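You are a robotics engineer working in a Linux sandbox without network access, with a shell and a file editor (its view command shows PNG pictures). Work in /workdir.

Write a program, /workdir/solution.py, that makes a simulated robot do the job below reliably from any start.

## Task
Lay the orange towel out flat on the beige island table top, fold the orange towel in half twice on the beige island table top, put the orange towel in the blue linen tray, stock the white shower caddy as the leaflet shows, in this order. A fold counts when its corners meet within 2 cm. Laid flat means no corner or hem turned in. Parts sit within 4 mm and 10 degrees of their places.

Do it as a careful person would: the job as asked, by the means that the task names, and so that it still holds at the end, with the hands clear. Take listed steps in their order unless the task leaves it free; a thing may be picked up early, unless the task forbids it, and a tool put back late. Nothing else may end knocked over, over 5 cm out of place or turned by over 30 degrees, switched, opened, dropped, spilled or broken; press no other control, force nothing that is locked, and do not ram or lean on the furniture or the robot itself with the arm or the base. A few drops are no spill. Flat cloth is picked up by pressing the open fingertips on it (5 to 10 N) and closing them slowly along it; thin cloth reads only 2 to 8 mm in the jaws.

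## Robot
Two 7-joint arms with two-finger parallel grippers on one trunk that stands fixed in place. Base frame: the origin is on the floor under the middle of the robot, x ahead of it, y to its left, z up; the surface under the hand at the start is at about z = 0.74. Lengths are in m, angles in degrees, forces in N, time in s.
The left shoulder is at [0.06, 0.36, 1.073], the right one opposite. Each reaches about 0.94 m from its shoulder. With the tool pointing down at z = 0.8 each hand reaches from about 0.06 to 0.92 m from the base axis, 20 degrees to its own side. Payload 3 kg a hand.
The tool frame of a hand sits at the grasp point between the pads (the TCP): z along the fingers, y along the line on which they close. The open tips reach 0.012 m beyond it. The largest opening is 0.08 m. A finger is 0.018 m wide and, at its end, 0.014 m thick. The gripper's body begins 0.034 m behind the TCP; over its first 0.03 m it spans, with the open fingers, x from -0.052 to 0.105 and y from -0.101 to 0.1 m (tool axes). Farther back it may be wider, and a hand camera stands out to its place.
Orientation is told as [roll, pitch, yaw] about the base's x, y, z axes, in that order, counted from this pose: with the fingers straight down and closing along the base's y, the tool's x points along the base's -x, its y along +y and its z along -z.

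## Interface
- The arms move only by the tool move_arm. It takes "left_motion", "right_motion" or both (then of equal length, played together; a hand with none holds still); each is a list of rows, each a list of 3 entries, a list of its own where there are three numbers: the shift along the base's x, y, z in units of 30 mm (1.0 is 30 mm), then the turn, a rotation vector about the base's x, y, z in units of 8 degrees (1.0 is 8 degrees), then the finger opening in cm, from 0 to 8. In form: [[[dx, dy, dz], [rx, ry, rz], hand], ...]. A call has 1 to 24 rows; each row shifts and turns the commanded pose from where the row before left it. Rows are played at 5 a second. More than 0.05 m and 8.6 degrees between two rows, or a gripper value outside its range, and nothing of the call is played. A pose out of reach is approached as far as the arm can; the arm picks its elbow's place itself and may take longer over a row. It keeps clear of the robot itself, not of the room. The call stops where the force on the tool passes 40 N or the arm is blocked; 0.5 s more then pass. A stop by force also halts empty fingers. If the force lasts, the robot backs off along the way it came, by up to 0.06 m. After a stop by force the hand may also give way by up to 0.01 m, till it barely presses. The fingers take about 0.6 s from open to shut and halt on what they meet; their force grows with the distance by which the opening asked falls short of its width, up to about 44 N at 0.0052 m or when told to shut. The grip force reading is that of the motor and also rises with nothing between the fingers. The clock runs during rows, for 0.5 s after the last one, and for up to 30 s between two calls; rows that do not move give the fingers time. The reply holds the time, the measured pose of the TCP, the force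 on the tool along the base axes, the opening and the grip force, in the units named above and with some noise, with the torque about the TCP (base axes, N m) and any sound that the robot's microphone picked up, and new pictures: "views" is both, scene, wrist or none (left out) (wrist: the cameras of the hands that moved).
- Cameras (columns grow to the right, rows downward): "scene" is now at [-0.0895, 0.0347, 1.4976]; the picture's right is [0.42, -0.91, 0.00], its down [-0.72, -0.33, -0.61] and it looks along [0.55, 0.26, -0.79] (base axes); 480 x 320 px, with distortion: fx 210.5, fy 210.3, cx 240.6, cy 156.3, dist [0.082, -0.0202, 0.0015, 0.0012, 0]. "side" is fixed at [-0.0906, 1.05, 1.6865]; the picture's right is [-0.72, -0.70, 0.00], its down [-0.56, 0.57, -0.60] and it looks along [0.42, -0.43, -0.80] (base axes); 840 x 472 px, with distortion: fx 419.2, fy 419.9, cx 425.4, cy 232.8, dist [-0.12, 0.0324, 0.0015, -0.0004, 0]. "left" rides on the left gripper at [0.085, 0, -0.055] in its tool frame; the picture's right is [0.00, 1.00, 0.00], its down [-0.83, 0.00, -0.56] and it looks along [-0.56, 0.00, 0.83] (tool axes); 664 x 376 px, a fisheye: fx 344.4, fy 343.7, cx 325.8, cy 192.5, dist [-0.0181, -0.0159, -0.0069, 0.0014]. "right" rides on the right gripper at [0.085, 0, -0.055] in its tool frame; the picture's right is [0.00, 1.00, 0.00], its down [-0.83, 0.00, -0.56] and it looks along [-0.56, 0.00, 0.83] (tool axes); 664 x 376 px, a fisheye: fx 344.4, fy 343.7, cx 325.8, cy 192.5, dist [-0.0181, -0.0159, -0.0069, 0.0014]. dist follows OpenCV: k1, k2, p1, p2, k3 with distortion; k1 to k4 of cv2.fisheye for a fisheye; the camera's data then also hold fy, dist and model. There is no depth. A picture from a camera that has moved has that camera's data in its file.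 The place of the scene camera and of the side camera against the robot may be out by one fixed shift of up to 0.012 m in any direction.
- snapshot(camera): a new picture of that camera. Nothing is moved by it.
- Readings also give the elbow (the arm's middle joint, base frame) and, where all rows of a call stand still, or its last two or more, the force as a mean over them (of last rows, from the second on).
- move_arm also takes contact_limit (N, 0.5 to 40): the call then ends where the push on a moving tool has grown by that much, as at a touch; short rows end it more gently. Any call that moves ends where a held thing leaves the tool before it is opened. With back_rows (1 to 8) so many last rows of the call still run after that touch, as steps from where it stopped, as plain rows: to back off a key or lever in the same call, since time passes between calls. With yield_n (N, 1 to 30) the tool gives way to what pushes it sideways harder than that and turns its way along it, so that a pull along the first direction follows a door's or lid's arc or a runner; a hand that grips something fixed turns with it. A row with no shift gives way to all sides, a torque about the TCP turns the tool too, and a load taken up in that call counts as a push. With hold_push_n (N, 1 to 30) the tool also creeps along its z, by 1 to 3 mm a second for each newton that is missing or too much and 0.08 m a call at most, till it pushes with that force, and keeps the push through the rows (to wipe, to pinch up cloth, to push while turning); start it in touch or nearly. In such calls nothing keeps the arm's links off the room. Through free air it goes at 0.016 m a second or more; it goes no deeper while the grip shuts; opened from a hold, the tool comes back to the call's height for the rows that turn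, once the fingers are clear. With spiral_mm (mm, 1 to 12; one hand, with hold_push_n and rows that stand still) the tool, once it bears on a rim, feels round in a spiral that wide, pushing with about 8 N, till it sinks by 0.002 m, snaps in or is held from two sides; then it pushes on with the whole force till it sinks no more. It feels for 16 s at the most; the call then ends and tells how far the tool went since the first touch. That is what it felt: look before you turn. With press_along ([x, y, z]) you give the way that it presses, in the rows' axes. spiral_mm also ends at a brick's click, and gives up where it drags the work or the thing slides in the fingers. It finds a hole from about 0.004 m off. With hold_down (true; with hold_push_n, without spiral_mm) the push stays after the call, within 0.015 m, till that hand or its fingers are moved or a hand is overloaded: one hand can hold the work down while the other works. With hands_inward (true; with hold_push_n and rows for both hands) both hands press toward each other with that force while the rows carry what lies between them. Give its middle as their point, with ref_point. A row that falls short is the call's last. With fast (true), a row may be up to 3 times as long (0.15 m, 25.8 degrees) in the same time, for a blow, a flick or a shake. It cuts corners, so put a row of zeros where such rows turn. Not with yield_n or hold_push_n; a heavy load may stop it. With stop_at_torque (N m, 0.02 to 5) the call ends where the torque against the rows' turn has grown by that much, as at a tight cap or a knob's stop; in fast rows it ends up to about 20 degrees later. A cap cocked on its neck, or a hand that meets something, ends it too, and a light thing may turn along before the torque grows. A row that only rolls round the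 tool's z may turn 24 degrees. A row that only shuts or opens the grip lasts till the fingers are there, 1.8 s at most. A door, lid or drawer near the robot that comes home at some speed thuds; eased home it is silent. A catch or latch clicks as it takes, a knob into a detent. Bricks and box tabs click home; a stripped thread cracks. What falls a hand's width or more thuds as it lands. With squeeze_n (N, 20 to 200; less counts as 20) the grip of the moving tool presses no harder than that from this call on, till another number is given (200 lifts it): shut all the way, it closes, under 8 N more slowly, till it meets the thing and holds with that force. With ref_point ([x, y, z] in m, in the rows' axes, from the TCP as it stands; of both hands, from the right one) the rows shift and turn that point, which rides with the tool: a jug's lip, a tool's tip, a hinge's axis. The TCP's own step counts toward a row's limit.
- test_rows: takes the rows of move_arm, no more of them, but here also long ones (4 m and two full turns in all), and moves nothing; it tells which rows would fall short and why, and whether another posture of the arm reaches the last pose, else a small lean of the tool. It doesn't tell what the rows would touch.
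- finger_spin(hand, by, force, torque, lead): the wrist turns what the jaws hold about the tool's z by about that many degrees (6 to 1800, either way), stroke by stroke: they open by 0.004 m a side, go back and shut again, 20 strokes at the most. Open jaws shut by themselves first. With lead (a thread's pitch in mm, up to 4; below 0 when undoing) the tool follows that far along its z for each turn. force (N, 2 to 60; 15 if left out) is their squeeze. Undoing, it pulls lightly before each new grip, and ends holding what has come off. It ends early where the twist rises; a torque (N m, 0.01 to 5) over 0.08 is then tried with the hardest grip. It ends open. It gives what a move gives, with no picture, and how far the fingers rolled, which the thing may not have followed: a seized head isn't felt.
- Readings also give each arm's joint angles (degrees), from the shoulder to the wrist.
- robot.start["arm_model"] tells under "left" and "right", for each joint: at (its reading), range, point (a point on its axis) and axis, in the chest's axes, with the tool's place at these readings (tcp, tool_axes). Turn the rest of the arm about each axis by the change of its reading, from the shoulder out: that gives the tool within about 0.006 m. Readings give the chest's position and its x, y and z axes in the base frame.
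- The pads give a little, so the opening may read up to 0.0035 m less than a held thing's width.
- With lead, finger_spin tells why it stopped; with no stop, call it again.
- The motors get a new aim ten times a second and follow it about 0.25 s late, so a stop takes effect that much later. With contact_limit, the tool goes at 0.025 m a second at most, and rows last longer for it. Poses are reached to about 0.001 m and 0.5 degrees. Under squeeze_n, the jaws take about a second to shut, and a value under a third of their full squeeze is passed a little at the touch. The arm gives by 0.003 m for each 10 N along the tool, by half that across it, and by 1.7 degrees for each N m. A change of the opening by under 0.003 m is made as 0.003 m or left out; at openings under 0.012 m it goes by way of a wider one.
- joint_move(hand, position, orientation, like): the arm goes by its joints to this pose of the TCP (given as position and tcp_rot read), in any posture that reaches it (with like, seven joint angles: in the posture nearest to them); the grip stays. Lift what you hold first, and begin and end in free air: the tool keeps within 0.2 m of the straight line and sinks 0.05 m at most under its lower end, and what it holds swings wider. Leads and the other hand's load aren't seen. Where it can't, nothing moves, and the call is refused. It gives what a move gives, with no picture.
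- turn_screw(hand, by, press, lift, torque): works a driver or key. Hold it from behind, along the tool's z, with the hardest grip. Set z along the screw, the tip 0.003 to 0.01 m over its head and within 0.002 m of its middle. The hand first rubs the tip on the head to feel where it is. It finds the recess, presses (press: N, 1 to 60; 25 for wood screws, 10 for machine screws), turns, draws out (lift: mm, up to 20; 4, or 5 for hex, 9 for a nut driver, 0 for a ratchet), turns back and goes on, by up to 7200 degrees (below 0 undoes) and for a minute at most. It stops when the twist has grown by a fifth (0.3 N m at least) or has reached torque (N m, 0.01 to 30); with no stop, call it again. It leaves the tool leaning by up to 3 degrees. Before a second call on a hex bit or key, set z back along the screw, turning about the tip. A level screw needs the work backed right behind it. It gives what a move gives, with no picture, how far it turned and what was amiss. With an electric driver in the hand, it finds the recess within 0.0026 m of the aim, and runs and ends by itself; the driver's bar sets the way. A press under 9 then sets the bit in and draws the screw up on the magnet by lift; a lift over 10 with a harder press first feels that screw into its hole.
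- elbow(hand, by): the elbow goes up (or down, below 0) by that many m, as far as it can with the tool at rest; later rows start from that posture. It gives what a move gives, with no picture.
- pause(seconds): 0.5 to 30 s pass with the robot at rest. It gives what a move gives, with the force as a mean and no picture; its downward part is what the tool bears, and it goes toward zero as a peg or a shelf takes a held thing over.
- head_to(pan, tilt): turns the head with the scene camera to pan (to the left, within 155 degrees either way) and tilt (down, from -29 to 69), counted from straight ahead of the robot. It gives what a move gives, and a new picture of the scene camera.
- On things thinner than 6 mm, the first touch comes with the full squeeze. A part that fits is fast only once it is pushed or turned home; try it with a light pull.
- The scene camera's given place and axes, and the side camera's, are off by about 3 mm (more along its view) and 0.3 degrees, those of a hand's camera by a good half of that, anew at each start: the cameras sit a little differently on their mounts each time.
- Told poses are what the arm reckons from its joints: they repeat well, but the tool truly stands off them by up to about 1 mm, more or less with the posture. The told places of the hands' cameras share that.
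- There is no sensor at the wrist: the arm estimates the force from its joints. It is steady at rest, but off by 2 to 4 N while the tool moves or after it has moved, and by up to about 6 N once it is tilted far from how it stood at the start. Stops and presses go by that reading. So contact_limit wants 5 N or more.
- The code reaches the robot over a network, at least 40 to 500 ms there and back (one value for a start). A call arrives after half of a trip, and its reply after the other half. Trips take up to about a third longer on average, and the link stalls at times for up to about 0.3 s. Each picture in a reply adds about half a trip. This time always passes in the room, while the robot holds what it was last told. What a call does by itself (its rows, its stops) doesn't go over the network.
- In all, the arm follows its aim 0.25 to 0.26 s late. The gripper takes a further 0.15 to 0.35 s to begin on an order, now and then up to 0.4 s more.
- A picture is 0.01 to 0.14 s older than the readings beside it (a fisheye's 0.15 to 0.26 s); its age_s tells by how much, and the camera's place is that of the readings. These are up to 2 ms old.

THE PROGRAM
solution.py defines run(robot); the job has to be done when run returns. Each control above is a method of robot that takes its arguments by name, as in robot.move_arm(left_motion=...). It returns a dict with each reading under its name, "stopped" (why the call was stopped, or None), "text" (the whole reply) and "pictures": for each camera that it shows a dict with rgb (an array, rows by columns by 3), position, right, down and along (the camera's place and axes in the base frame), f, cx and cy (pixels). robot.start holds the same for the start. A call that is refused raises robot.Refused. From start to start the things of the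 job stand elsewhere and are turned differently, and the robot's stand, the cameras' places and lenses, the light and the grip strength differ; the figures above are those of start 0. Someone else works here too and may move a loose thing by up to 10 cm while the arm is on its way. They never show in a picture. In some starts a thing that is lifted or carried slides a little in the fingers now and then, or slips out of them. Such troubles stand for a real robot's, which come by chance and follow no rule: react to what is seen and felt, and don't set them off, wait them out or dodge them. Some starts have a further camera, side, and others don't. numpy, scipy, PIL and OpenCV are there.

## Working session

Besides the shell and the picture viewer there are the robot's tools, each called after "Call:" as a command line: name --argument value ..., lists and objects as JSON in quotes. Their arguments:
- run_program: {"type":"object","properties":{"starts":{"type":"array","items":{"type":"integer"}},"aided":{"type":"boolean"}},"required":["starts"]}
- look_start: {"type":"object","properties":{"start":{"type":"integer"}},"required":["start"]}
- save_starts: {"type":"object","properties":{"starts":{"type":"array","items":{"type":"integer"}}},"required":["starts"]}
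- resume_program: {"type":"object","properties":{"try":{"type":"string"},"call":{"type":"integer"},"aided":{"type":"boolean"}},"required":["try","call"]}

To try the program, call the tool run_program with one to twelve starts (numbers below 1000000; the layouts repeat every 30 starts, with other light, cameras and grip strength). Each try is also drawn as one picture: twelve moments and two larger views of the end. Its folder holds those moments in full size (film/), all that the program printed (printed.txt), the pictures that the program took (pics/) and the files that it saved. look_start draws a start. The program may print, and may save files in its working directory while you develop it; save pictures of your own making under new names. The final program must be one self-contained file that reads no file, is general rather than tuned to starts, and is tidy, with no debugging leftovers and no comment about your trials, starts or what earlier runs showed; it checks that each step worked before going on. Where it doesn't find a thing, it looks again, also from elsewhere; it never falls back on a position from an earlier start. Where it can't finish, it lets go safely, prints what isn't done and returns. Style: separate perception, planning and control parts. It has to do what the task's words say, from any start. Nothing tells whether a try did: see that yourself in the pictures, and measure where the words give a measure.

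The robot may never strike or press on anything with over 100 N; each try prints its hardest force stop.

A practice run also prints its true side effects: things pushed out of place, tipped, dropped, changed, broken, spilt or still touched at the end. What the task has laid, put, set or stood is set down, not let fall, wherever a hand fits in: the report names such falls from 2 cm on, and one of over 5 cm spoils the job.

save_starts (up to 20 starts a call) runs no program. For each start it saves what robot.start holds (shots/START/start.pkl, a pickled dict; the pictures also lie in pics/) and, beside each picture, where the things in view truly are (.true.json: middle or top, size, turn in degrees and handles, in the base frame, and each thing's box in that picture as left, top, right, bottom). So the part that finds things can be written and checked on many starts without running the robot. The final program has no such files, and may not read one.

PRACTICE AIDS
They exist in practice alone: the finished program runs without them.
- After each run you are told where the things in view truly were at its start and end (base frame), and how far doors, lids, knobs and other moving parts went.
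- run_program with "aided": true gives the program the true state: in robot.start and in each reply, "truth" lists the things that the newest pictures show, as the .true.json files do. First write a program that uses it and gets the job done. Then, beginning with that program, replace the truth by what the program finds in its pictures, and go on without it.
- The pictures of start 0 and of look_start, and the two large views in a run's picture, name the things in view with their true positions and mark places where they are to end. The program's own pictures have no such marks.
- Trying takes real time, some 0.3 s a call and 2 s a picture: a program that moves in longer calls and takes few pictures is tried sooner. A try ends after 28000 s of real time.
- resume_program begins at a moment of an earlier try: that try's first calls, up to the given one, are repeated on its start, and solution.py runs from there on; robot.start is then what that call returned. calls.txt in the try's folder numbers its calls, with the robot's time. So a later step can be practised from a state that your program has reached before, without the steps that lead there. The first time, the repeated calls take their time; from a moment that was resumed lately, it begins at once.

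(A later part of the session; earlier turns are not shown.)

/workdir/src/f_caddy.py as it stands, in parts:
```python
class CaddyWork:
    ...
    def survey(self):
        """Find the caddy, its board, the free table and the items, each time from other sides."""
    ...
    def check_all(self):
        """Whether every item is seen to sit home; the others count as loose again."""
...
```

Call:
run_program --starts '[90,91,93,96,97,98,108,111,112,116,117,104]' --aided true

```text
start 90: the program ran to its end; ended at 362 s after 243 calls; force stops 0; side effects: none; picture: runs/041_start90/film.png
truly, at the start (base frame, m): orange towel middle [0.525, 0.355, 0.763], its own corners [[0.516, 0.32, 0.742], [0.643, 0.256, 0.752], [0.635, 0.3, 0.773], [0.398, 0.368, 0.743]], 24% lying open; beige island table top top [0.674, 0.485, 0.74], turned -90.0 degrees; blue linen tray top [0.49, 0.015, 0.744], turned -90.0 degrees; green shampoo bottle middle [0.498, 0.566, 0.797], turned -45.0 degrees; blue shower gel bottle middle [0.416, 0.884, 0.757], turned -179.0 degrees; orange lotion bottle middle [0.384, 0.648, 0.797], turned -7.0 degrees; purple deodorant bottle middle [0.331, 0.735, 0.787], turned 111.0 degrees; pink soap bar middle [0.354, 0.837, 0.769], turned -70.0 degrees; yellow nail brush middle [0.326, 0.61, 0.773], turned -104.0 degrees; blue linen tray middle [0.49, 0.015, 0.757], turned -90.0 degrees; shower stock board middle [0.475, 0.685, 0.745], turned -90.0 degrees; white shower caddy middle [0.561, 0.7, 0.767], turned -90.0 degrees
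truly, at the end (base frame, m): orange towel middle [0.525, 0.355, 0.763], its own corners [[0.516, 0.32, 0.742], [0.643, 0.256, 0.752], [0.635, 0.3, 0.773], [0.398, 0.368, 0.743]], 24% lying open; beige island table top top [0.674, 0.485, 0.74], turned -90.0 degrees; blue linen tray top [0.49, 0.015, 0.744], turned -90.0 degrees; green shampoo bottle middle [0.583, 0.763, 0.803], turned -50.0 degrees; blue shower gel bottle middle [0.584, 0.701, 0.803], turned 56.0 degrees; orange lotion bottle middle [0.584, 0.638, 0.803], turned -10.0 degrees; purple deodorant bottle middle [0.534, 0.701, 0.793], turned 115.0 degrees; pink soap bar middle [0.534, 0.758, 0.779], turned 89.0 degrees; yellow nail brush middle [0.533, 0.642, 0.779], turned 90.0 degrees; white shower caddy middle [0.561, 0.7, 0.767], turned -90.0 degrees; shower stock board middle [0.475, 0.685, 0.745], turned -90.0 degrees; blue linen tray middle [0.49, 0.015, 0.757], turned -90.0 degrees; teal work t-shirt middle [0.711, 0.944, 0.786], its own corners (two of the hem, then the upper outer ends) [[0.754, 1.043, 0.742], [0.735, 1.01, 0.741], [0.671, 1.041, 0.77], [0.685, 1.04, 0.744]], the middle of its top edge [0.689, 0.885, 0.819], 12% lying open; caddy leaflet middle [0.899, 0.507, 0.873], turned -83.0 degrees

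start 91: the program ran to its end; ended at 239 s after 155 calls; force stops 0; side effects: none; picture: runs/041_start91/film.png
truly, at the start (base frame, m): orange towel middle [0.525, 0.354, 0.763], its own corners [[0.516, 0.32, 0.742], [0.643, 0.255, 0.752], [0.636, 0.3, 0.773], [0.398, 0.368, 0.743]], 24% lying open; beige island table top top [0.674, 0.485, 0.74], turned -90.0 degrees; blue linen tray top [0.49, 0.015, 0.744], turned -90.0 degrees; green shampoo bottle middle [0.423, 0.556, 0.797], turned -176.0 degrees; blue shower gel bottle middle [0.476, 0.881, 0.758], turned -2.0 degrees; orange lotion bottle middle [0.394, 0.755, 0.797], turned 113.0 degrees; purple deodorant bottle middle [0.337, 0.517, 0.755], turned 0.0 degrees; pink soap bar middle [0.42, 0.616, 0.773], turned -14.0 degrees; yellow nail brush middle [0.327, 0.707, 0.773], turned -178.0 degrees; blue linen tray middle [0.49, 0.015, 0.757], turned -90.0 degrees; shower stock board middle [0.475, 0.685, 0.745], turned -90.0 degrees; white shower caddy middle [0.561, 0.7, 0.767], turned -90.0 degrees
truly, at the end (base frame, m): orange towel middle [0.525, 0.353, 0.762], its own corners [[0.516, 0.319, 0.742], [0.643, 0.251, 0.751], [0.639, 0.3, 0.766], [0.398, 0.368, 0.743]], 25% lying open; beige island table top top [0.674, 0.485, 0.74], turned -90.0 degrees; blue linen tray top [0.49, 0.015, 0.744], turned -90.0 degrees; green shampoo bottle middle [0.583, 0.762, 0.803], turned 177.0 degrees; blue shower gel bottle middle [0.679, 0.461, 0.758], turned -3.0 degrees; orange lotion bottle middle [0.394, 0.755, 0.797], turned 113.0 degrees; purple deodorant bottle middle [0.373, 0.912, 0.755], turned 1.0 degrees; pink soap bar middle [0.42, 0.616, 0.773], turned -14.0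 degrees; yellow nail brush middle [0.327, 0.707, 0.773], turned -178.0 degrees; caddy leaflet middle [0.901, 0.458, 0.873], turned -102.0 degrees; blue linen tray middle [0.49, 0.015, 0.757], turned -90.0 degrees; white shower caddy middle [0.561, 0.7, 0.767], turned -90.0 degrees; shower stock board middle [0.475, 0.685, 0.745], turned -90.0 degrees
truly, parts that move: bathroom cleaner trigger turns from 0 (shut) to 20 (open) degrees: -0 at the start, -0 to -0 on the way, -0 at the end

start 93: the program ran to its end; ended at 308 s after 190 calls; force stops 0; side effects: none; picture: runs/041_start93/film.png
truly, at the start (base frame, m): orange towel middle [0.525, 0.354, 0.763], its own corners [[0.516, 0.32, 0.742], [0.643, 0.255, 0.752], [0.636, 0.3, 0.773], [0.398, 0.368, 0.743]], 24% lying open; beige island table top top [0.674, 0.485, 0.74], turned -90.0 degrees; blue linen tray top [0.49, 0.015, 0.744], turned -90.0 degrees; green shampoo bottle middle [0.351, 0.721, 0.797], turned -75.0 degrees; blue shower gel bottle middle [0.431, 0.747, 0.797], turned -24.0 degrees; orange lotion bottle middle [0.503, 0.479, 0.758], turned -178.0 degrees; purple deodorant bottle middle [0.376, 0.573, 0.787], turned -136.0 degrees; pink soap bar middle [0.332, 0.651, 0.773], turned -56.0 degrees; yellow nail brush middle [0.402, 0.656, 0.773], turned -95.0 degrees; blue linen tray middle [0.49, 0.015, 0.757], turned -90.0 degrees
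truly, at the end (base frame, m): orange towel middle [0.525, 0.354, 0.763], its own corners [[0.516, 0.32, 0.742], [0.643, 0.255, 0.752], [0.636, 0.3, 0.773], [0.398, 0.368, 0.743]], 24% lying open; beige island table top top [0.674, 0.485, 0.74], turned -90.0 degrees; blue linen tray top [0.49, 0.015, 0.744], turned -90.0 degrees; green shampoo bottle middle [0.583, 0.762, 0.803], turned -78.0 degrees; blue shower gel bottle middle [0.583, 0.7, 0.803], turned -23.0 degrees; orange lotion bottle middle [0.423, 0.964, 0.758], turned -175.0 degrees; purple deodorant bottle middle [0.376, 0.573, 0.787], turned -136.0 degrees; pink soap bar middle [0.332, 0.651, 0.773], turned -56.0 degrees; yellow nail brush middle [0.402, 0.656, 0.773], turned -95.0 degrees; blue linen tray middle [0.49, 0.015, 0.757], turned -90.0 degrees; shower stock board middle [0.475, 0.685, 0.745], turned -90.0 degrees; white shower caddy middle [0.561, 0.7, 0.767], turned -90.0 degrees; teal work t-shirt middle [0.711, 0.944, 0.786], its own corners (two of the hem, then the upper outer ends) [[0.754, 1.042, 0.742], [0.735, 1.01, 0.741], [0.671, 1.04, 0.77], [0.686, 1.04, 0.744]], the middle of its top edge [0.689, 0.885, 0.819], 12% lying open; bathroom cleaner spray middle [0.563, 1.222, 0.99], turned 172.0 degrees; bathroom cleaner trigger middle [0.596, 1.217, 1.082], turned to -0.0 degrees (shut 0.0, open 20.0); sanitiser spray middle [0.692, 1.231, 0.99], turned 175.0 degrees
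truly, parts that move: bathroom cleaner trigger turns from 0 (shut) to 20 (open) degrees: -0 at the start, -0 to -0 on the way, -0 at the end

start 96: the program ran to its end; ended at 235 s after 170 calls; force stops 0; side effects: none; picture: runs/041_start96/film.png
truly, at the start (base frame, m): orange towel middle [0.525, 0.354, 0.763], its own corners [[0.516, 0.32, 0.742], [0.643, 0.255, 0.752], [0.636, 0.3, 0.773], [0.398, 0.368, 0.743]], 24% lying open; beige island table top top [0.674, 0.485, 0.74], turned -90.0 degrees; blue linen tray top [0.49, 0.015, 0.744], turned -90.0 degrees; green shampoo bottle middle [0.443, 0.562, 0.797], turned -111.0 degrees; blue shower gel bottle middle [0.462, 0.744, 0.797], turned 25.0 degrees; orange lotion bottle middle [0.477, 0.682, 0.797], turned -159.0 degrees; purple deodorant bottle middle [0.385, 0.606, 0.787], turned 9.0 degrees; pink soap bar middle [0.336, 0.734, 0.773], turned 149.0 degrees; yellow nail brush middle [0.449, 0.622, 0.773], turned 12.0 degrees; blue linen tray middle [0.49, 0.015, 0.757], turned -90.0 degrees; shower stock board middle [0.475, 0.685, 0.745], turned -90.0 degrees
truly, at the end (base frame, m): orange towel middle [0.525, 0.354, 0.763], its own corners [[0.516, 0.32, 0.742], [0.643, 0.255, 0.752], [0.636, 0.3, 0.773], [0.398, 0.368, 0.743]], 24% lying open; beige island table top top [0.674, 0.485, 0.74], turned -90.0 degrees; blue linen tray top [0.49, 0.015, 0.744], turned -90.0 degrees; green shampoo bottle middle [0.583, 0.762, 0.803], turned -114.0 degrees; blue shower gel bottle middle [0.583, 0.7, 0.803], turned 25.0 degrees; orange lotion bottle middle [0.584, 0.638, 0.803], turned -163.0 degrees; purple deodorant bottle middle [0.533, 0.7, 0.793], turned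 8.0 degrees; pink soap bar middle [0.534, 0.757, 0.779], turned 91.0 degrees; yellow nail brush middle [0.534, 0.642, 0.779], turned 89.0 degrees; shower stock board middle [0.475, 0.685, 0.745], turned -90.0 degrees; blue linen tray middle [0.49, 0.015, 0.757], turned -90.0 degrees; white shower caddy middle [0.561, 0.7, 0.767], turned -90.0 degrees

start 97: the program ran to its end; ended at 335 s after 236 calls; force stops 0; side effects: none; picture: runs/041_start97/film.png
truly, at the start (base frame, m): orange towel middle [0.675, 0.005, 0.763], its own corners [[0.666, -0.03, 0.742], [0.793, -0.094, 0.752], [0.786, -0.05, 0.773], [0.548, 0.018, 0.743]], 24% lying open; beige island table top top [0.824, 0.135, 0.74], turned -90.0 degrees; blue linen tray top [0.64, -0.335, 0.744], turned -90.0 degrees; green shampoo bottle middle [0.561, 0.387, 0.797], turned 29.0 degrees; blue shower gel bottle middle [0.603, 0.458, 0.797], turned -134.0 degrees; orange lotion bottle middle [0.617, 0.356, 0.797], turned -178.0 degrees; purple deodorant bottle middle [0.496, 0.163, 0.755], turned 0.0 degrees; pink soap bar middle [0.494, 0.438, 0.773], turned 30.0 degrees; yellow nail brush middle [0.496, 0.312, 0.773], turned 126.0 degrees; shower stock board middle [0.625, 0.335, 0.745], turned -90.0 degrees; blue linen tray middle [0.64, -0.335, 0.757], turned -90.0 degrees; white shower caddy middle [0.711, 0.35, 0.767], turned -90.0 degrees
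truly, at the end (base frame, m): orange towel middle [0.675, 0.005, 0.763], its own corners [[0.666, -0.03, 0.742], [0.793, -0.094, 0.752], [0.786, -0.05, 0.773], [0.548, 0.018, 0.743]], 24% lying open; beige island table top top [0.824, 0.135, 0.74], turned -90.0 degrees; blue linen tray top [0.64, -0.335, 0.744], turned -90.0 degrees; green shampoo bottle middle [0.732, 0.413, 0.803], turned 26.0 degrees; blue shower gel bottle middle [0.732, 0.351, 0.803], turned -138.0 degrees; orange lotion bottle middle [0.734, 0.288, 0.803], turned -178.0 degrees; purple deodorant bottle middle [0.682, 0.35, 0.793], turned -19.0 degrees; pink soap bar middle [0.682, 0.406, 0.791], turned -90.0 degrees; yellow nail brush middle [0.683, 0.292, 0.779], turned 89.0 degrees; white shower caddy middle [0.71, 0.35, 0.767], turned -90.0 degrees; shower stock board middle [0.625, 0.335, 0.745], turned -90.0 degrees; blue linen tray middle [0.64, -0.335, 0.757], turned -90.0 degrees; teal work t-shirt middle [0.861, 0.594, 0.786], its own corners (two of the hem, then the upper outer ends) [[0.904, 0.693, 0.742], [0.885, 0.661, 0.741], [0.821, 0.691, 0.77], [0.835, 0.69, 0.744]], the middle of its top edge [0.839, 0.535, 0.819], 12% lying open

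start 98: the program ran to its end; ended at 332 s after 220 calls; force stops 0; side effects: none; picture: runs/041_start98/film.png
truly, at the start (base frame, m): orange towel middle [0.575, 0.305, 0.763], its own corners [[0.566, 0.27, 0.742], [0.693, 0.206, 0.752], [0.685, 0.25, 0.773], [0.448, 0.318, 0.743]], 24% lying open; beige island table top top [0.724, 0.435, 0.74], turned -90.0 degrees; blue linen tray top [0.54, -0.035, 0.744], turned -90.0 degrees; green shampoo bottle middle [0.47, 0.517, 0.797], turned 19.0 degrees; blue shower gel bottle middle [0.456, 0.828, 0.757], turned 180.0 degrees; orange lotion bottle middle [0.502, 0.681, 0.797], turned 180.0 degrees; purple deodorant bottle middle [0.383, 0.558, 0.787], turned -50.0 degrees; pink soap bar middle [0.337, 0.742, 0.751], turned -108.0 degrees; yellow nail brush middle [0.427, 0.649, 0.773], turned -3.0 degrees; shower stock board middle [0.525, 0.635, 0.745], turned -90.0 degrees; white shower caddy middle [0.611, 0.65, 0.767], turned -90.0 degrees; blue linen tray middle [0.54, -0.035, 0.757], turned -90.0 degrees
truly, at the end (base frame, m): orange towel middle [0.575, 0.305, 0.763], its own corners [[0.566, 0.27, 0.742], [0.693, 0.206, 0.752], [0.685, 0.25, 0.773], [0.448, 0.318, 0.743]], 24% lying open; beige island table top top [0.724, 0.435, 0.74], turned -90.0 degrees; blue linen tray top [0.54, -0.035, 0.744], turned -90.0 degrees; green shampoo bottle middle [0.633, 0.713, 0.803], turned 22.0 degrees; blue shower gel bottle middle [0.632, 0.651, 0.803], turned 161.0 degrees; orange lotion bottle middle [0.633, 0.588, 0.803], turned -178.0 degrees; purple deodorant bottle middle [0.583, 0.651, 0.793], turned -47.0 degrees; pink soap bar middle [0.584, 0.709, 0.779], turned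 90.0 degrees; yellow nail brush middle [0.584, 0.591, 0.779], turned -89.0 degrees; blue linen tray middle [0.54, -0.035, 0.757], turned -90.0 degrees; shower stock board middle [0.525, 0.635, 0.745], turned -90.0 degrees; white shower caddy middle [0.611, 0.65, 0.767], turned -90.0 degrees

start 108: the program ran to its end; ended at 321 s after 227 calls; force stops 0; side effects: none; picture: runs/041_start108/film.png
truly, at the start (base frame, m): orange towel middle [0.575, 0.305, 0.763], its own corners [[0.566, 0.27, 0.742], [0.693, 0.206, 0.752], [0.685, 0.25, 0.773], [0.448, 0.318, 0.743]], 24% lying open; beige island table top top [0.724, 0.435, 0.74], turned -90.0 degrees; blue linen tray top [0.54, -0.035, 0.744], turned -90.0 degrees; green shampoo bottle middle [0.493, 0.507, 0.797], turned -105.0 degrees; blue shower gel bottle middle [0.421, 0.631, 0.797], turned -79.0 degrees; orange lotion bottle middle [0.484, 0.601, 0.797], turned 26.0 degrees; purple deodorant bottle middle [0.38, 0.556, 0.787], turned 13.0 degrees; pink soap bar middle [0.377, 0.696, 0.773], turned -47.0 degrees; yellow nail brush middle [0.398, 0.805, 0.75], turned 46.0 degrees; blue linen tray middle [0.54, -0.035, 0.757], turned -90.0 degrees
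truly, at the end (base frame, m): orange towel middle [0.575, 0.305, 0.763], its own corners [[0.566, 0.27, 0.742], [0.693, 0.206, 0.752], [0.685, 0.25, 0.773], [0.448, 0.318, 0.743]], 24% lying open; beige island table top top [0.724, 0.435, 0.74], turned -90.0 degrees; blue linen tray top [0.54, -0.035, 0.744], turned -90.0 degrees; green shampoo bottle middle [0.633, 0.712, 0.803], turned -107.0 degrees; blue shower gel bottle middle [0.633, 0.651, 0.803], turned -77.0 degrees; orange lotion bottle middle [0.634, 0.588, 0.803], turned 22.0 degrees; purple deodorant bottle middle [0.583, 0.65, 0.793], turned 20.0 degrees; pink soap bar middle [0.584, 0.708, 0.779], turned -90.0 degrees; yellow nail brush middle [0.544, 0.424, 0.75], turned 47.0 degrees; shower stock board middle [0.525, 0.635, 0.745], turned -90.0 degrees; blue linen tray middle [0.54, -0.035, 0.757], turned -90.0 degrees; white shower caddy middle [0.611, 0.65, 0.767], turned -90.0 degrees

start 111: the program ran to its end; ended at 271 s after 172 calls; force stops 0; side effects: none; picture: runs/041_start111/film.png
truly, at the start (base frame, m): orange towel middle [0.575, 0.254, 0.763], its own corners [[0.566, 0.22, 0.742], [0.693, 0.155, 0.752], [0.686, 0.2, 0.773], [0.448, 0.268, 0.743]], 24% lying open; beige island table top top [0.724, 0.385, 0.74], turned -90.0 degrees; blue linen tray top [0.54, -0.085, 0.744], turned -90.0 degrees; green shampoo bottle middle [0.503, 0.531, 0.797], turned -172.0 degrees; blue shower gel bottle middle [0.477, 0.648, 0.797], turned 158.0 degrees; orange lotion bottle middle [0.495, 0.588, 0.797], turned -90.0 degrees; purple deodorant bottle middle [0.431, 0.592, 0.787], turned -25.0 degrees; pink soap bar middle [0.425, 0.511, 0.773], turned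 10.0 degrees; yellow nail brush middle [0.485, 0.734, 0.769], turned 55.0 degrees; shower stock board middle [0.525, 0.585, 0.745], turned -90.0 degrees; blue linen tray middle [0.54, -0.085, 0.757], turned -90.0 degrees; white shower caddy middle [0.611, 0.6, 0.767], turned -90.0 degrees
truly, at the end (base frame, m): orange towel middle [0.575, 0.254, 0.763], its own corners [[0.566, 0.22, 0.742], [0.693, 0.155, 0.752], [0.686, 0.2, 0.773], [0.448, 0.268, 0.743]], 24% lying open; beige island table top top [0.724, 0.385, 0.74], turned -90.0 degrees; blue linen tray top [0.54, -0.085, 0.744], turned -90.0 degrees; green shampoo bottle middle [0.633, 0.662, 0.803], turned -174.0 degrees; blue shower gel bottle middle [0.633, 0.6, 0.803], turned 155.0 degrees; orange lotion bottle middle [0.634, 0.538, 0.803], turned -89.0 degrees; purple deodorant bottle middle [0.584, 0.599, 0.793], turned -25.0 degrees; pink soap bar middle [0.583, 0.658, 0.779], turned 90.0 degrees; yellow nail brush middle [0.584, 0.541, 0.779], turned 90.0 degrees; blue linen tray middle [0.54, -0.085, 0.757], turned -90.0 degrees; shower stock board middle [0.525, 0.585, 0.745], turned -90.0 degrees; white shower caddy middle [0.611, 0.6, 0.767], turned -90.0 degrees
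truly, parts that move: bathroom cleaner trigger turns from 0 (shut) to 20 (open) degrees: -0 at the start, -0 to -0 on the way, -0 at the end

start 112: the program ran to its end; ended at 95 s after 86 calls; force stops 0; side effects: none; picture: runs/041_start112/film.png
truly, at the start (base frame, m): orange towel middle [0.675, 0.004, 0.763], its own corners [[0.666, -0.03, 0.742], [0.793, -0.095, 0.752], [0.786, -0.05, 0.773], [0.548, 0.018, 0.743]], 24% lying open; beige island table top top [0.824, 0.135, 0.74], turned -90.0 degrees; blue linen tray top [0.64, -0.335, 0.744], turned -90.0 degrees; green shampoo bottle middle [0.639, 0.207, 0.797], turned -10.0 degrees; blue shower gel bottle middle [0.543, 0.457, 0.797], turned -114.0 degrees; orange lotion bottle middle [0.568, 0.338, 0.797], turned -61.0 degrees; purple deodorant bottle middle [0.621, 0.361, 0.787], turned 174.0 degrees; pink soap bar middle [0.463, 0.47, 0.77], turned 148.0 degrees; yellow nail brush middle [0.504, 0.281, 0.773], turned -173.0 degrees; shower stock board middle [0.625, 0.335, 0.745], turned -90.0 degrees; white shower caddy middle [0.711, 0.35, 0.767], turned -90.0 degrees; blue linen tray middle [0.64, -0.335, 0.757], turned -90.0 degrees
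truly, at the end (base frame, m): orange towel middle [0.675, 0.004, 0.763], its own corners [[0.666, -0.03, 0.742], [0.793, -0.095, 0.752], [0.786, -0.05, 0.773], [0.548, 0.018, 0.743]], 24% lying open; beige island table top top [0.824, 0.135, 0.74], turned -90.0 degrees; blue linen tray top [0.64, -0.335, 0.744], turned -90.0 degrees; green shampoo bottle middle [0.639, 0.207, 0.797], turned -10.0 degrees; blue shower gel bottle middle [0.543, 0.457, 0.797], turned -114.0 degrees; orange lotion bottle middle [0.568, 0.338, 0.797], turned -61.0 degrees; purple deodorant bottle middle [0.621, 0.361, 0.787], turned 174.0 degrees; pink soap bar middle [0.463, 0.47, 0.77], turned 148.0 degrees; yellow nail brush middle [0.504, 0.281, 0.773], turned -173.0 degrees; white shower caddy middle [0.711, 0.35, 0.767], turned -90.0 degrees; shower stock board middle [0.625, 0.335, 0.745], turned -90.0 degrees; blue linen tray middle [0.64, -0.335, 0.757], turned -90.0 degrees; teal work t-shirt middle [0.861, 0.594, 0.786], its own corners (two of the hem, then the upper outer ends) [[0.904, 0.692, 0.742], [0.885, 0.66, 0.741], [0.821, 0.69, 0.77], [0.836, 0.69, 0.744]], the middle of its top edge [0.839, 0.535, 0.819], 12% lying open; caddy leaflet middle [1.087, 0.212, 0.873], turned -92.0 degrees
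truly, parts that move: bathroom cleaner trigger turns from 0 (shut) to 20 (open) degrees: -0 at the start, -0 to -0 on the way, -0 at the end

start 116: the program ran to its end; ended at 339 s after 242 calls; force stops 0; side effects: none; picture: runs/041_start116/film.png
truly, at the start (base frame, m): orange towel middle [0.675, 0.005, 0.763], its own corners [[0.666, -0.03, 0.742], [0.793, -0.094, 0.752], [0.786, -0.05, 0.773], [0.548, 0.018, 0.743]], 24% lying open; beige island table top top [0.824, 0.135, 0.74], turned -90.0 degrees; blue linen tray top [0.64, -0.335, 0.744], turned -90.0 degrees; green shampoo bottle middle [0.597, 0.319, 0.797], turned -8.0 degrees; blue shower gel bottle middle [0.48, 0.341, 0.797], turned 5.0 degrees; orange lotion bottle middle [0.484, 0.286, 0.797], turned 70.0 degrees; purple deodorant bottle middle [0.541, 0.358, 0.787], turned 78.0 degrees; pink soap bar middle [0.605, 0.395, 0.773], turned 67.0 degrees; yellow nail brush middle [0.484, 0.171, 0.75], turned 173.0 degrees; shower stock board middle [0.625, 0.335, 0.745], turned -90.0 degrees; white shower caddy middle [0.711, 0.35, 0.767], turned -90.0 degrees; blue linen tray middle [0.64, -0.335, 0.757], turned -90.0 degrees
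truly, at the end (base frame, m): orange towel middle [0.675, 0.005, 0.763], its own corners [[0.666, -0.03, 0.742], [0.793, -0.094, 0.752], [0.786, -0.05, 0.773], [0.548, 0.018, 0.743]], 24% lying open; beige island table top top [0.824, 0.135, 0.74], turned -90.0 degrees; blue linen tray top [0.64, -0.335, 0.744], turned -90.0 degrees; green shampoo bottle middle [0.733, 0.412, 0.803], turned -7.0 degrees; blue shower gel bottle middle [0.732, 0.35, 0.803], turned 11.0 degrees; orange lotion bottle middle [0.734, 0.288, 0.803], turned 74.0 degrees; purple deodorant bottle middle [0.684, 0.351, 0.793], turned 85.0 degrees; pink soap bar middle [0.684, 0.409, 0.779], turned -90.0 degrees; yellow nail brush middle [0.561, 0.596, 0.75], turned 171.0 degrees; white shower caddy middle [0.711, 0.35, 0.767], turned -90.0 degrees; shower stock board middle [0.625, 0.335, 0.745], turned -90.0 degrees; blue linen tray middle [0.64, -0.335, 0.757], turned -90.0 degrees; teal work t-shirt middle [0.861, 0.594, 0.786], its own corners (two of the hem, then the upper outer ends) [[0.904, 0.693, 0.742], [0.885, 0.661, 0.741], [0.821, 0.691, 0.77], [0.835, 0.69, 0.744]], the middle of its top edge [0.839, 0.535, 0.819], 12% lying open
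truly, parts that move: bathroom cleaner trigger turns from 0 (shut) to 20 (open) degrees: -0 at the start, -0 to -0 on the way, -0 at the end

start 117: the program ran to its end; ended at 330 s after 207 calls; force stops 0; side effects: none; picture: runs/041_start117/film.png
truly, at the start (base frame, m): orange towel middle [0.675, 0.004, 0.763], its own corners [[0.666, -0.03, 0.742], [0.793, -0.095, 0.752], [0.786, -0.05, 0.773], [0.548, 0.018, 0.743]], 24% lying open; beige island table top top [0.824, 0.135, 0.74], turned -90.0 degrees; blue linen tray top [0.64, -0.335, 0.744], turned -90.0 degrees; green shampoo bottle middle [0.62, 0.229, 0.797], turned -59.0 degrees; blue shower gel bottle middle [0.565, 0.411, 0.797], turned -61.0 degrees; orange lotion bottle middle [0.596, 0.311, 0.797], turned 179.0 degrees; purple deodorant bottle middle [0.504, 0.21, 0.787], turned 96.0 degrees; pink soap bar middle [0.623, 0.488, 0.769], turned 65.0 degrees; yellow nail brush middle [0.437, 0.312, 0.75], turned 53.0 degrees; blue linen tray middle [0.64, -0.335, 0.757], turned -90.0 degrees; shower stock board middle [0.625, 0.335, 0.745], turned -90.0 degrees; white shower caddy middle [0.711, 0.35, 0.767], turned -90.0 degrees
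truly, at the end (base frame, m): orange towel middle [0.675, 0.004, 0.763], its own corners [[0.666, -0.03, 0.742], [0.793, -0.095, 0.752], [0.786, -0.05, 0.773], [0.548, 0.018, 0.743]], 24% lying open; beige island table top top [0.824, 0.135, 0.74], turned -90.0 degrees; blue linen tray top [0.64, -0.335, 0.744], turned -90.0 degrees; green shampoo bottle middle [0.733, 0.413, 0.803], turned -62.0 degrees; blue shower gel bottle middle [0.733, 0.351, 0.803], turned -65.0 degrees; orange lotion bottle middle [0.734, 0.288, 0.803], turned 178.0 degrees; purple deodorant bottle middle [0.684, 0.35, 0.793], turned 138.0 degrees; pink soap bar middle [0.684, 0.408, 0.779], turned -90.0 degrees; yellow nail brush middle [0.496, 0.126, 0.75], turned 51.0 degrees; blue linen tray middle [0.64, -0.335, 0.757], turned -90.0 degrees; shower stock board middle [0.625, 0.335, 0.745], turned -90.0 degrees; white shower caddy middle [0.711, 0.35, 0.767], turned -90.0 degrees
truly, parts that move: bathroom cleaner trigger turns from 0 (shut) to 20 (open) degrees: -0 at the start, -0 to -0 on the way, -0 at the end

start 104: the program ran to its end; ended at 121 s after 83 calls; force stops 0; side effects: none; picture: runs/041_start104/film.png
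truly, at the start (base frame, m): orange towel middle [0.525, 0.354, 0.763], its own corners [[0.516, 0.32, 0.742], [0.643, 0.255, 0.752], [0.636, 0.3, 0.773], [0.398, 0.368, 0.743]], 24% lying open; beige island table top top [0.674, 0.485, 0.74], turned -90.0 degrees; blue linen tray top [0.49, 0.015, 0.744], turned -90.0 degrees; green shampoo bottle middle [0.499, 0.562, 0.797], turned 62.0 degrees; blue shower gel bottle middle [0.416, 0.774, 0.797], turned -171.0 degrees; orange lotion bottle middle [0.32, 0.495, 0.758], turned 177.0 degrees; purple deodorant bottle middle [0.413, 0.625, 0.787], turned 59.0 degrees; pink soap bar middle [0.352, 0.754, 0.773], turned 106.0 degrees; yellow nail brush middle [0.402, 0.709, 0.773], turned 89.0 degrees; blue linen tray middle [0.49, 0.015, 0.757], turned -90.0 degrees; shower stock board middle [0.475, 0.685, 0.745], turned -90.0 degrees
truly, at the end (base frame, m): orange towel middle [0.525, 0.354, 0.763], its own corners [[0.516, 0.32, 0.742], [0.643, 0.255, 0.752], [0.636, 0.3, 0.773], [0.398, 0.368, 0.743]], 24% lying open; beige island table top top [0.674, 0.485, 0.74], turned -90.0 degrees; blue linen tray top [0.49, 0.015, 0.744], turned -90.0 degrees; green shampoo bottle middle [0.499, 0.562, 0.797], turned 62.0 degrees; blue shower gel bottle middle [0.416, 0.774, 0.797], turned -171.0 degrees; orange lotion bottle middle [0.32, 0.495, 0.758], turned 177.0 degrees; purple deodorant bottle middle [0.413, 0.625, 0.787], turned 59.0 degrees; pink soap bar middle [0.352, 0.754, 0.773], turned 106.0 degrees; yellow nail brush middle [0.402, 0.709, 0.773], turned 89.0 degrees; white shower caddy middle [0.561, 0.7, 0.767], turned -90.0 degrees; shower stock board middle [0.475, 0.685, 0.745], turned -90.0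 degrees; blue linen tray middle [0.49, 0.015, 0.757], turned -90.0 degrees; teal work t-shirt middle [0.711, 0.944, 0.786], its own corners (two of the hem, then the upper outer ends) [[0.754, 1.042, 0.742], [0.735, 1.01, 0.741], [0.671, 1.04, 0.77], [0.686, 1.04, 0.744]], the middle of its top edge [0.689, 0.885, 0.819], 12% lying open; caddy leaflet middle [0.936, 0.528, 0.873], turned -82.0 degrees
truly, parts that move: bathroom cleaner trigger turns from 0 (shut) to 20 (open) degrees: -0 at the start, -0 to -0 on the way, -0 at the end
```

```bash
cd /workdir && cat > dev/cf.sh <<'E'
#!/bin/bash
# cf.sh RUN [starts] : one-line caddy flow
for d in $(ls -d runs/$1_start* | sort -V); do s=${d##*start}; if [ -n "$2" ] && [[ ",$2," != *",$s,"* ]]; then continue; fi
echo -n "$s: "; grep -hE "^> (survey|insert|stand|check_all)|^(Looking|Not done|While)|Error|^END|spiral" $d/log.txt | sed -E 's/real=.*//; s/> survey.*/S/; s/> insert (...).*/\1/; s/> stand (...).*/(\1)/; s/> check_all.*/CHECK/; s/Looking at the items anew: (.{1,70}).*/[\1]/; s/.*spiral_mm.*/~spiral/' | tr '\n' ' '; echo; done
E
chmod +x dev/cf.sh; dev/cf.sh 041; cut -c1-220 runs/041_start96/log.txt | sed -n '1,400p' | grep -vE "^[<>] (look|go_over|is_above|check_scene|check_caddy|mark_seated|release)|snap|^< " | sed -E 's/ j=\[.*\]//' | sed -n '24,62p'
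```

```text
90: S gre blu ora pur pin ~spiral yel ~spiral CHECK [not every item sits home] S CHECK [not every item sits home] S CHECK [not every item sits home]     if TROUBLES[0]>=3 or SPY[0].last['time']>330: raise RuntimeError('enough') RuntimeError: enough END 362.2  
91: S [the hand has no room to take the item] S [the left hand fell short of its goal] S (pur) gre [the blue shower gel bottle has shifted in the fingers]     if TROUBLES[0]>=3 or SPY[0].last['time']>330: raise RuntimeError('enough') RuntimeError: enough END 239.1  
93: S (ora) gre blu ora [the left hand fell short of its goal] S [the left hand lost what it held] S [the left hand lost what it held]     if TROUBLES[0]>=3 or SPY[0].last['time']>330: raise RuntimeError('enough') RuntimeError: enough END 307.4  
96: S gre blu ora pur pin ~spiral yel ~spiral CHECK END 234.9  
97: S [the green shampoo bottle is no longer where it was] S gre blu ora pur ~spiral pin ~spiral yel CHECK [not every item sits home]     if TROUBLES[0]>=3 or SPY[0].last['time']>330: raise RuntimeError('enough') RuntimeError: enough END 334.6  
98: S [the hand has no room to take the item] S gre blu ~spiral ora pur (pin) pin yel CHECK END 331.7  
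104: S [the hand has no room to take the item] S [the hand has no room to take the item] S [the hand has no room to take the item]     if TROUBLES[0]>=3 or SPY[0].last['time']>330: raise RuntimeError('enough') RuntimeError: enough END 121.2  
108: S gre blu ora pur pin (yel) [the hand has no room to take the item] S [the yellow nail brush is not where it was] S [the yellow nail brush is not where it was]     if TROUBLES[0]>=3 or SPY[0].last['time']>330: raise RuntimeError('enough') RuntimeError: enough END 321.1  
111: S gre blu ora pur pin ~spiral yel CHECK END 270.9  
112: S [the board under the caddy does not show] S [the board under the caddy does not show] S [the board under the caddy does not show]     if TROUBLES[0]>=3 or SPY[0].last['time']>330: raise RuntimeError('enough') RuntimeError: enough END 94.7  
116: S [the yellow nail brush has shifted in the fingers] S gre blu ora pur pin (yel) [the hand has no room to take the item] S (yel) [the hand has no room to take the item]     if TROUBLES[0]>=3 or SPY[0].last['time']>330: raise RuntimeError('enough') RuntimeError: enough END 339.2  
117: S gre blu ora pur pin (yel) [the hand has no room to take the item] S [the yellow nail brush has shifted in the fingers]     if TROUBLES[0]>=3 or SPY[0].last['time']>330: raise RuntimeError('enough') RuntimeError: enough END 330.2  
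  27 t=31 m  l: [0.5698, 0.7155, 0.9023] [-0.2, 2.9, 69.9] F[-0.9, 0.0, -1.1] o=0.08 
  29 t=34 m  l: [0.5814, 0.7006, 0.9034] [-0.3, 3.0, -0.2] F[-0.5, 1.1, -0.8] o=0.08 
  30 t=34 m  l: [0.5815, 0.7004, 0.9033] [-0.2, 3.1, 0.0] F[-0.6, 1.2, -0.8] o=0.08 
  32 t=37 m  l: [0.5727, 0.6852, 0.9034] [0.1, 2.7, -60.2] F[-0.2, 1.0, -0.3] o=0.08 
  33 t=37 m  l: [0.5726, 0.6851, 0.9035] [0.1, 2.6, -59.9] F[0.0, 0.9, -0.1] o=0.08 
= fit_caddy P([0.5616, 0.7014, 0.784] z=[0.0, 0.0, 1.0] x=0.1) moved [-2.5  1.3  0. ] true [0.561, 0.7, 0.767] cpu=0.6
= find_items 
=    green P([0.4442, 0.5632, 0.7975] z=[0.0, 0.0, 1.0] x=-0.3) vs true [1.2 1.2 0.5] t0 y-111.0
=    blue P([0.4625, 0.7452, 0.7975] z=[0.0, 0.0, 1.0] x=0.2) vs true [0.5 1.2 0.5] t0 y25.0
=    orange P([0.4778, 0.683, 0.7975] z=[0.0, 0.0, 1.0] x=3.0) vs true [0.8 1.  0.5] t0 y-159.0
=    purple P([0.3863, 0.6071, 0.7875] z=[0.0, 0.0, 1.0] x=-0.3) vs true [1.3 1.1 0.5] t0 y9.0
=    pink P([0.3365, 0.7349, 0.773] z=[0.0, 0.0, 1.0] x=-30.9) vs true [0.5 0.9 0. ] t0 y149.0
=    yellow P([0.4501, 0.6229, 0.773] z=[0.0, 0.0, 1.0] x=11.3) vs true [1.1 0.9 0. ] t0 y12.0 cpu=7.7
> do real=75
> repeat function 26 the caddy is not fully stocked real=75
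> transfer generator real=75
  35 t=48 m  l: [0.5728, 0.6859, 0.9503] [0.0, 2.6, -59.9] F[-0.5, 0.3, -0.6] o=0.08 
  36 t=50 j  l: [0.482, 0.6485, 0.9697] [-0.1, 0.1, 0.1] F[-1.1, 0.5, -1.7] o=0.08 
> in_reach [19] real=87
  37 test every row is in reach
> approach T(green c=1.0 G([ 0.   0.  46.5] w=24) pick=[0.4442, 0.5632, 0.844][0, 0, -15] drop=[0.5845, 0.7634, 0.848][0, 0, -15]) [19] real=88
  38 t=54 m  l: [0.4407, 0.577, 0.9172] [0.3, -12.2, -75.5] F[-0.5, 1.0, -0.1] o=0.08 
  39 t=55 m  l: [0.4408, 0.5771, 0.9173] [0.3, -12.1, -75.5] F[-0.3, 1.1, -0.3] o=0.08 
  41 t=58 m  l: [0.444, 0.5637, 0.8854] [-0.1, 0.0, -15.4] F[-1.0, -0.1, -0.5] o=0.0365 
  42 t=59 m  l: [0.4438, 0.5637, 0.885] [-0.1, 0.0, -15.5] F[-1.4, -0.1, -0.8] o=0.0365 
= refine_item green P([0.4437, 0.5632, 0.7975] z=[0.0, 0.0, 1.0] x=2.1) vs true [0.7 1.2 0.5] t0 y-111.0 cpu=0.0
> pick T(green c=1.1 G([ 0.   0.  46.5] w=24) pick=[0.4437, 0.5632, 0.844][0, 0, -13] drop=[0.5845, 0.7634, 0.848][0, 0, -15]) real=97
  44 t=60 m  l: [0.4441, 0.5626, 0.8769] [-0.1, 0.0, -12.6] F[-0.8, -0.4, -0.3] o=0.0365 
  45 t=62 m {'contact_limit': 7} l: [0.4435, 0.5634, 0.844] [-0.1, 0.0, -12.7] F[-1.0, 0.6, 0.0] o=0.0365 
  46 t=63 m  l: [0.4436, 0.5635, 0.844] [0.0, 0.0, -12.7] F[-0.9, 0.9, 0.0] o=0.0242 
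> set_down T(green c=1.1 G([ 0.   0.  46.5] w=24) pick=[0.4437, 0.5632, 0.844][0, 0, -13] drop=[0.5845, 0.7634, 0.848][0, 0, -15]) real=101
  47 t=67 m  l: [0.5843, 0.764, 0.8994] [0.1, -0.2, -15.2] F[-0.6, 0.4, -0.2] o=0.0242 
  48 t=67 m  l: [0.5842, 0.7638, 0.8981] [0.0, -0.2, -15.2] F[-0.3, 0.1, -0.1] o=0.0242 
= held_pose green P([0.584, 0.7639, 0.8492] z=[-0.03, 0.01, 1.0] x=-15.2) vs true [-0.   0.9 -1.8] t1 y-114.0 shift [0.4 0.1 2.4] turn [ 0.4 -1.4  0. ] cpu=0.0
= fit_caddy P([0.5611, 0.7017, 0.784] z=[0.0, 0.0, 1.0] x=0.1) moved [-0.5  0.3  0. ] true [0.561, 0.7, 0.767] cpu=0.1
> insert green G([ 1.6 -0.4 48.9] w=24) P([0.5854, 0.763, 0.8504] z=[-0.02, 0.01, -1.0] x=165.1) real=109
  50 t=68 m  l: [0.5853, 0.7635, 0.8887] [0.5, 1.6, -14.7] F[-0.9, 0.0, 0.3] o=0.0242 
  51 t=72 m {'contact_limit': 7} l: [0.5854, 0.7624, 0.8505] [0.5, 1.6, -14.7] F[-1.1, 0.7, 0.5] o=0.0242 stopped in row 11 (left hand): the force on the tool changed by as much as was as
  52 t=73 m  l: [0.5854, 0.7624, 0.8505] [0.5, 1.6, -15.2] F[-1.3, 0.6, 0.5] o=0.0302 
```

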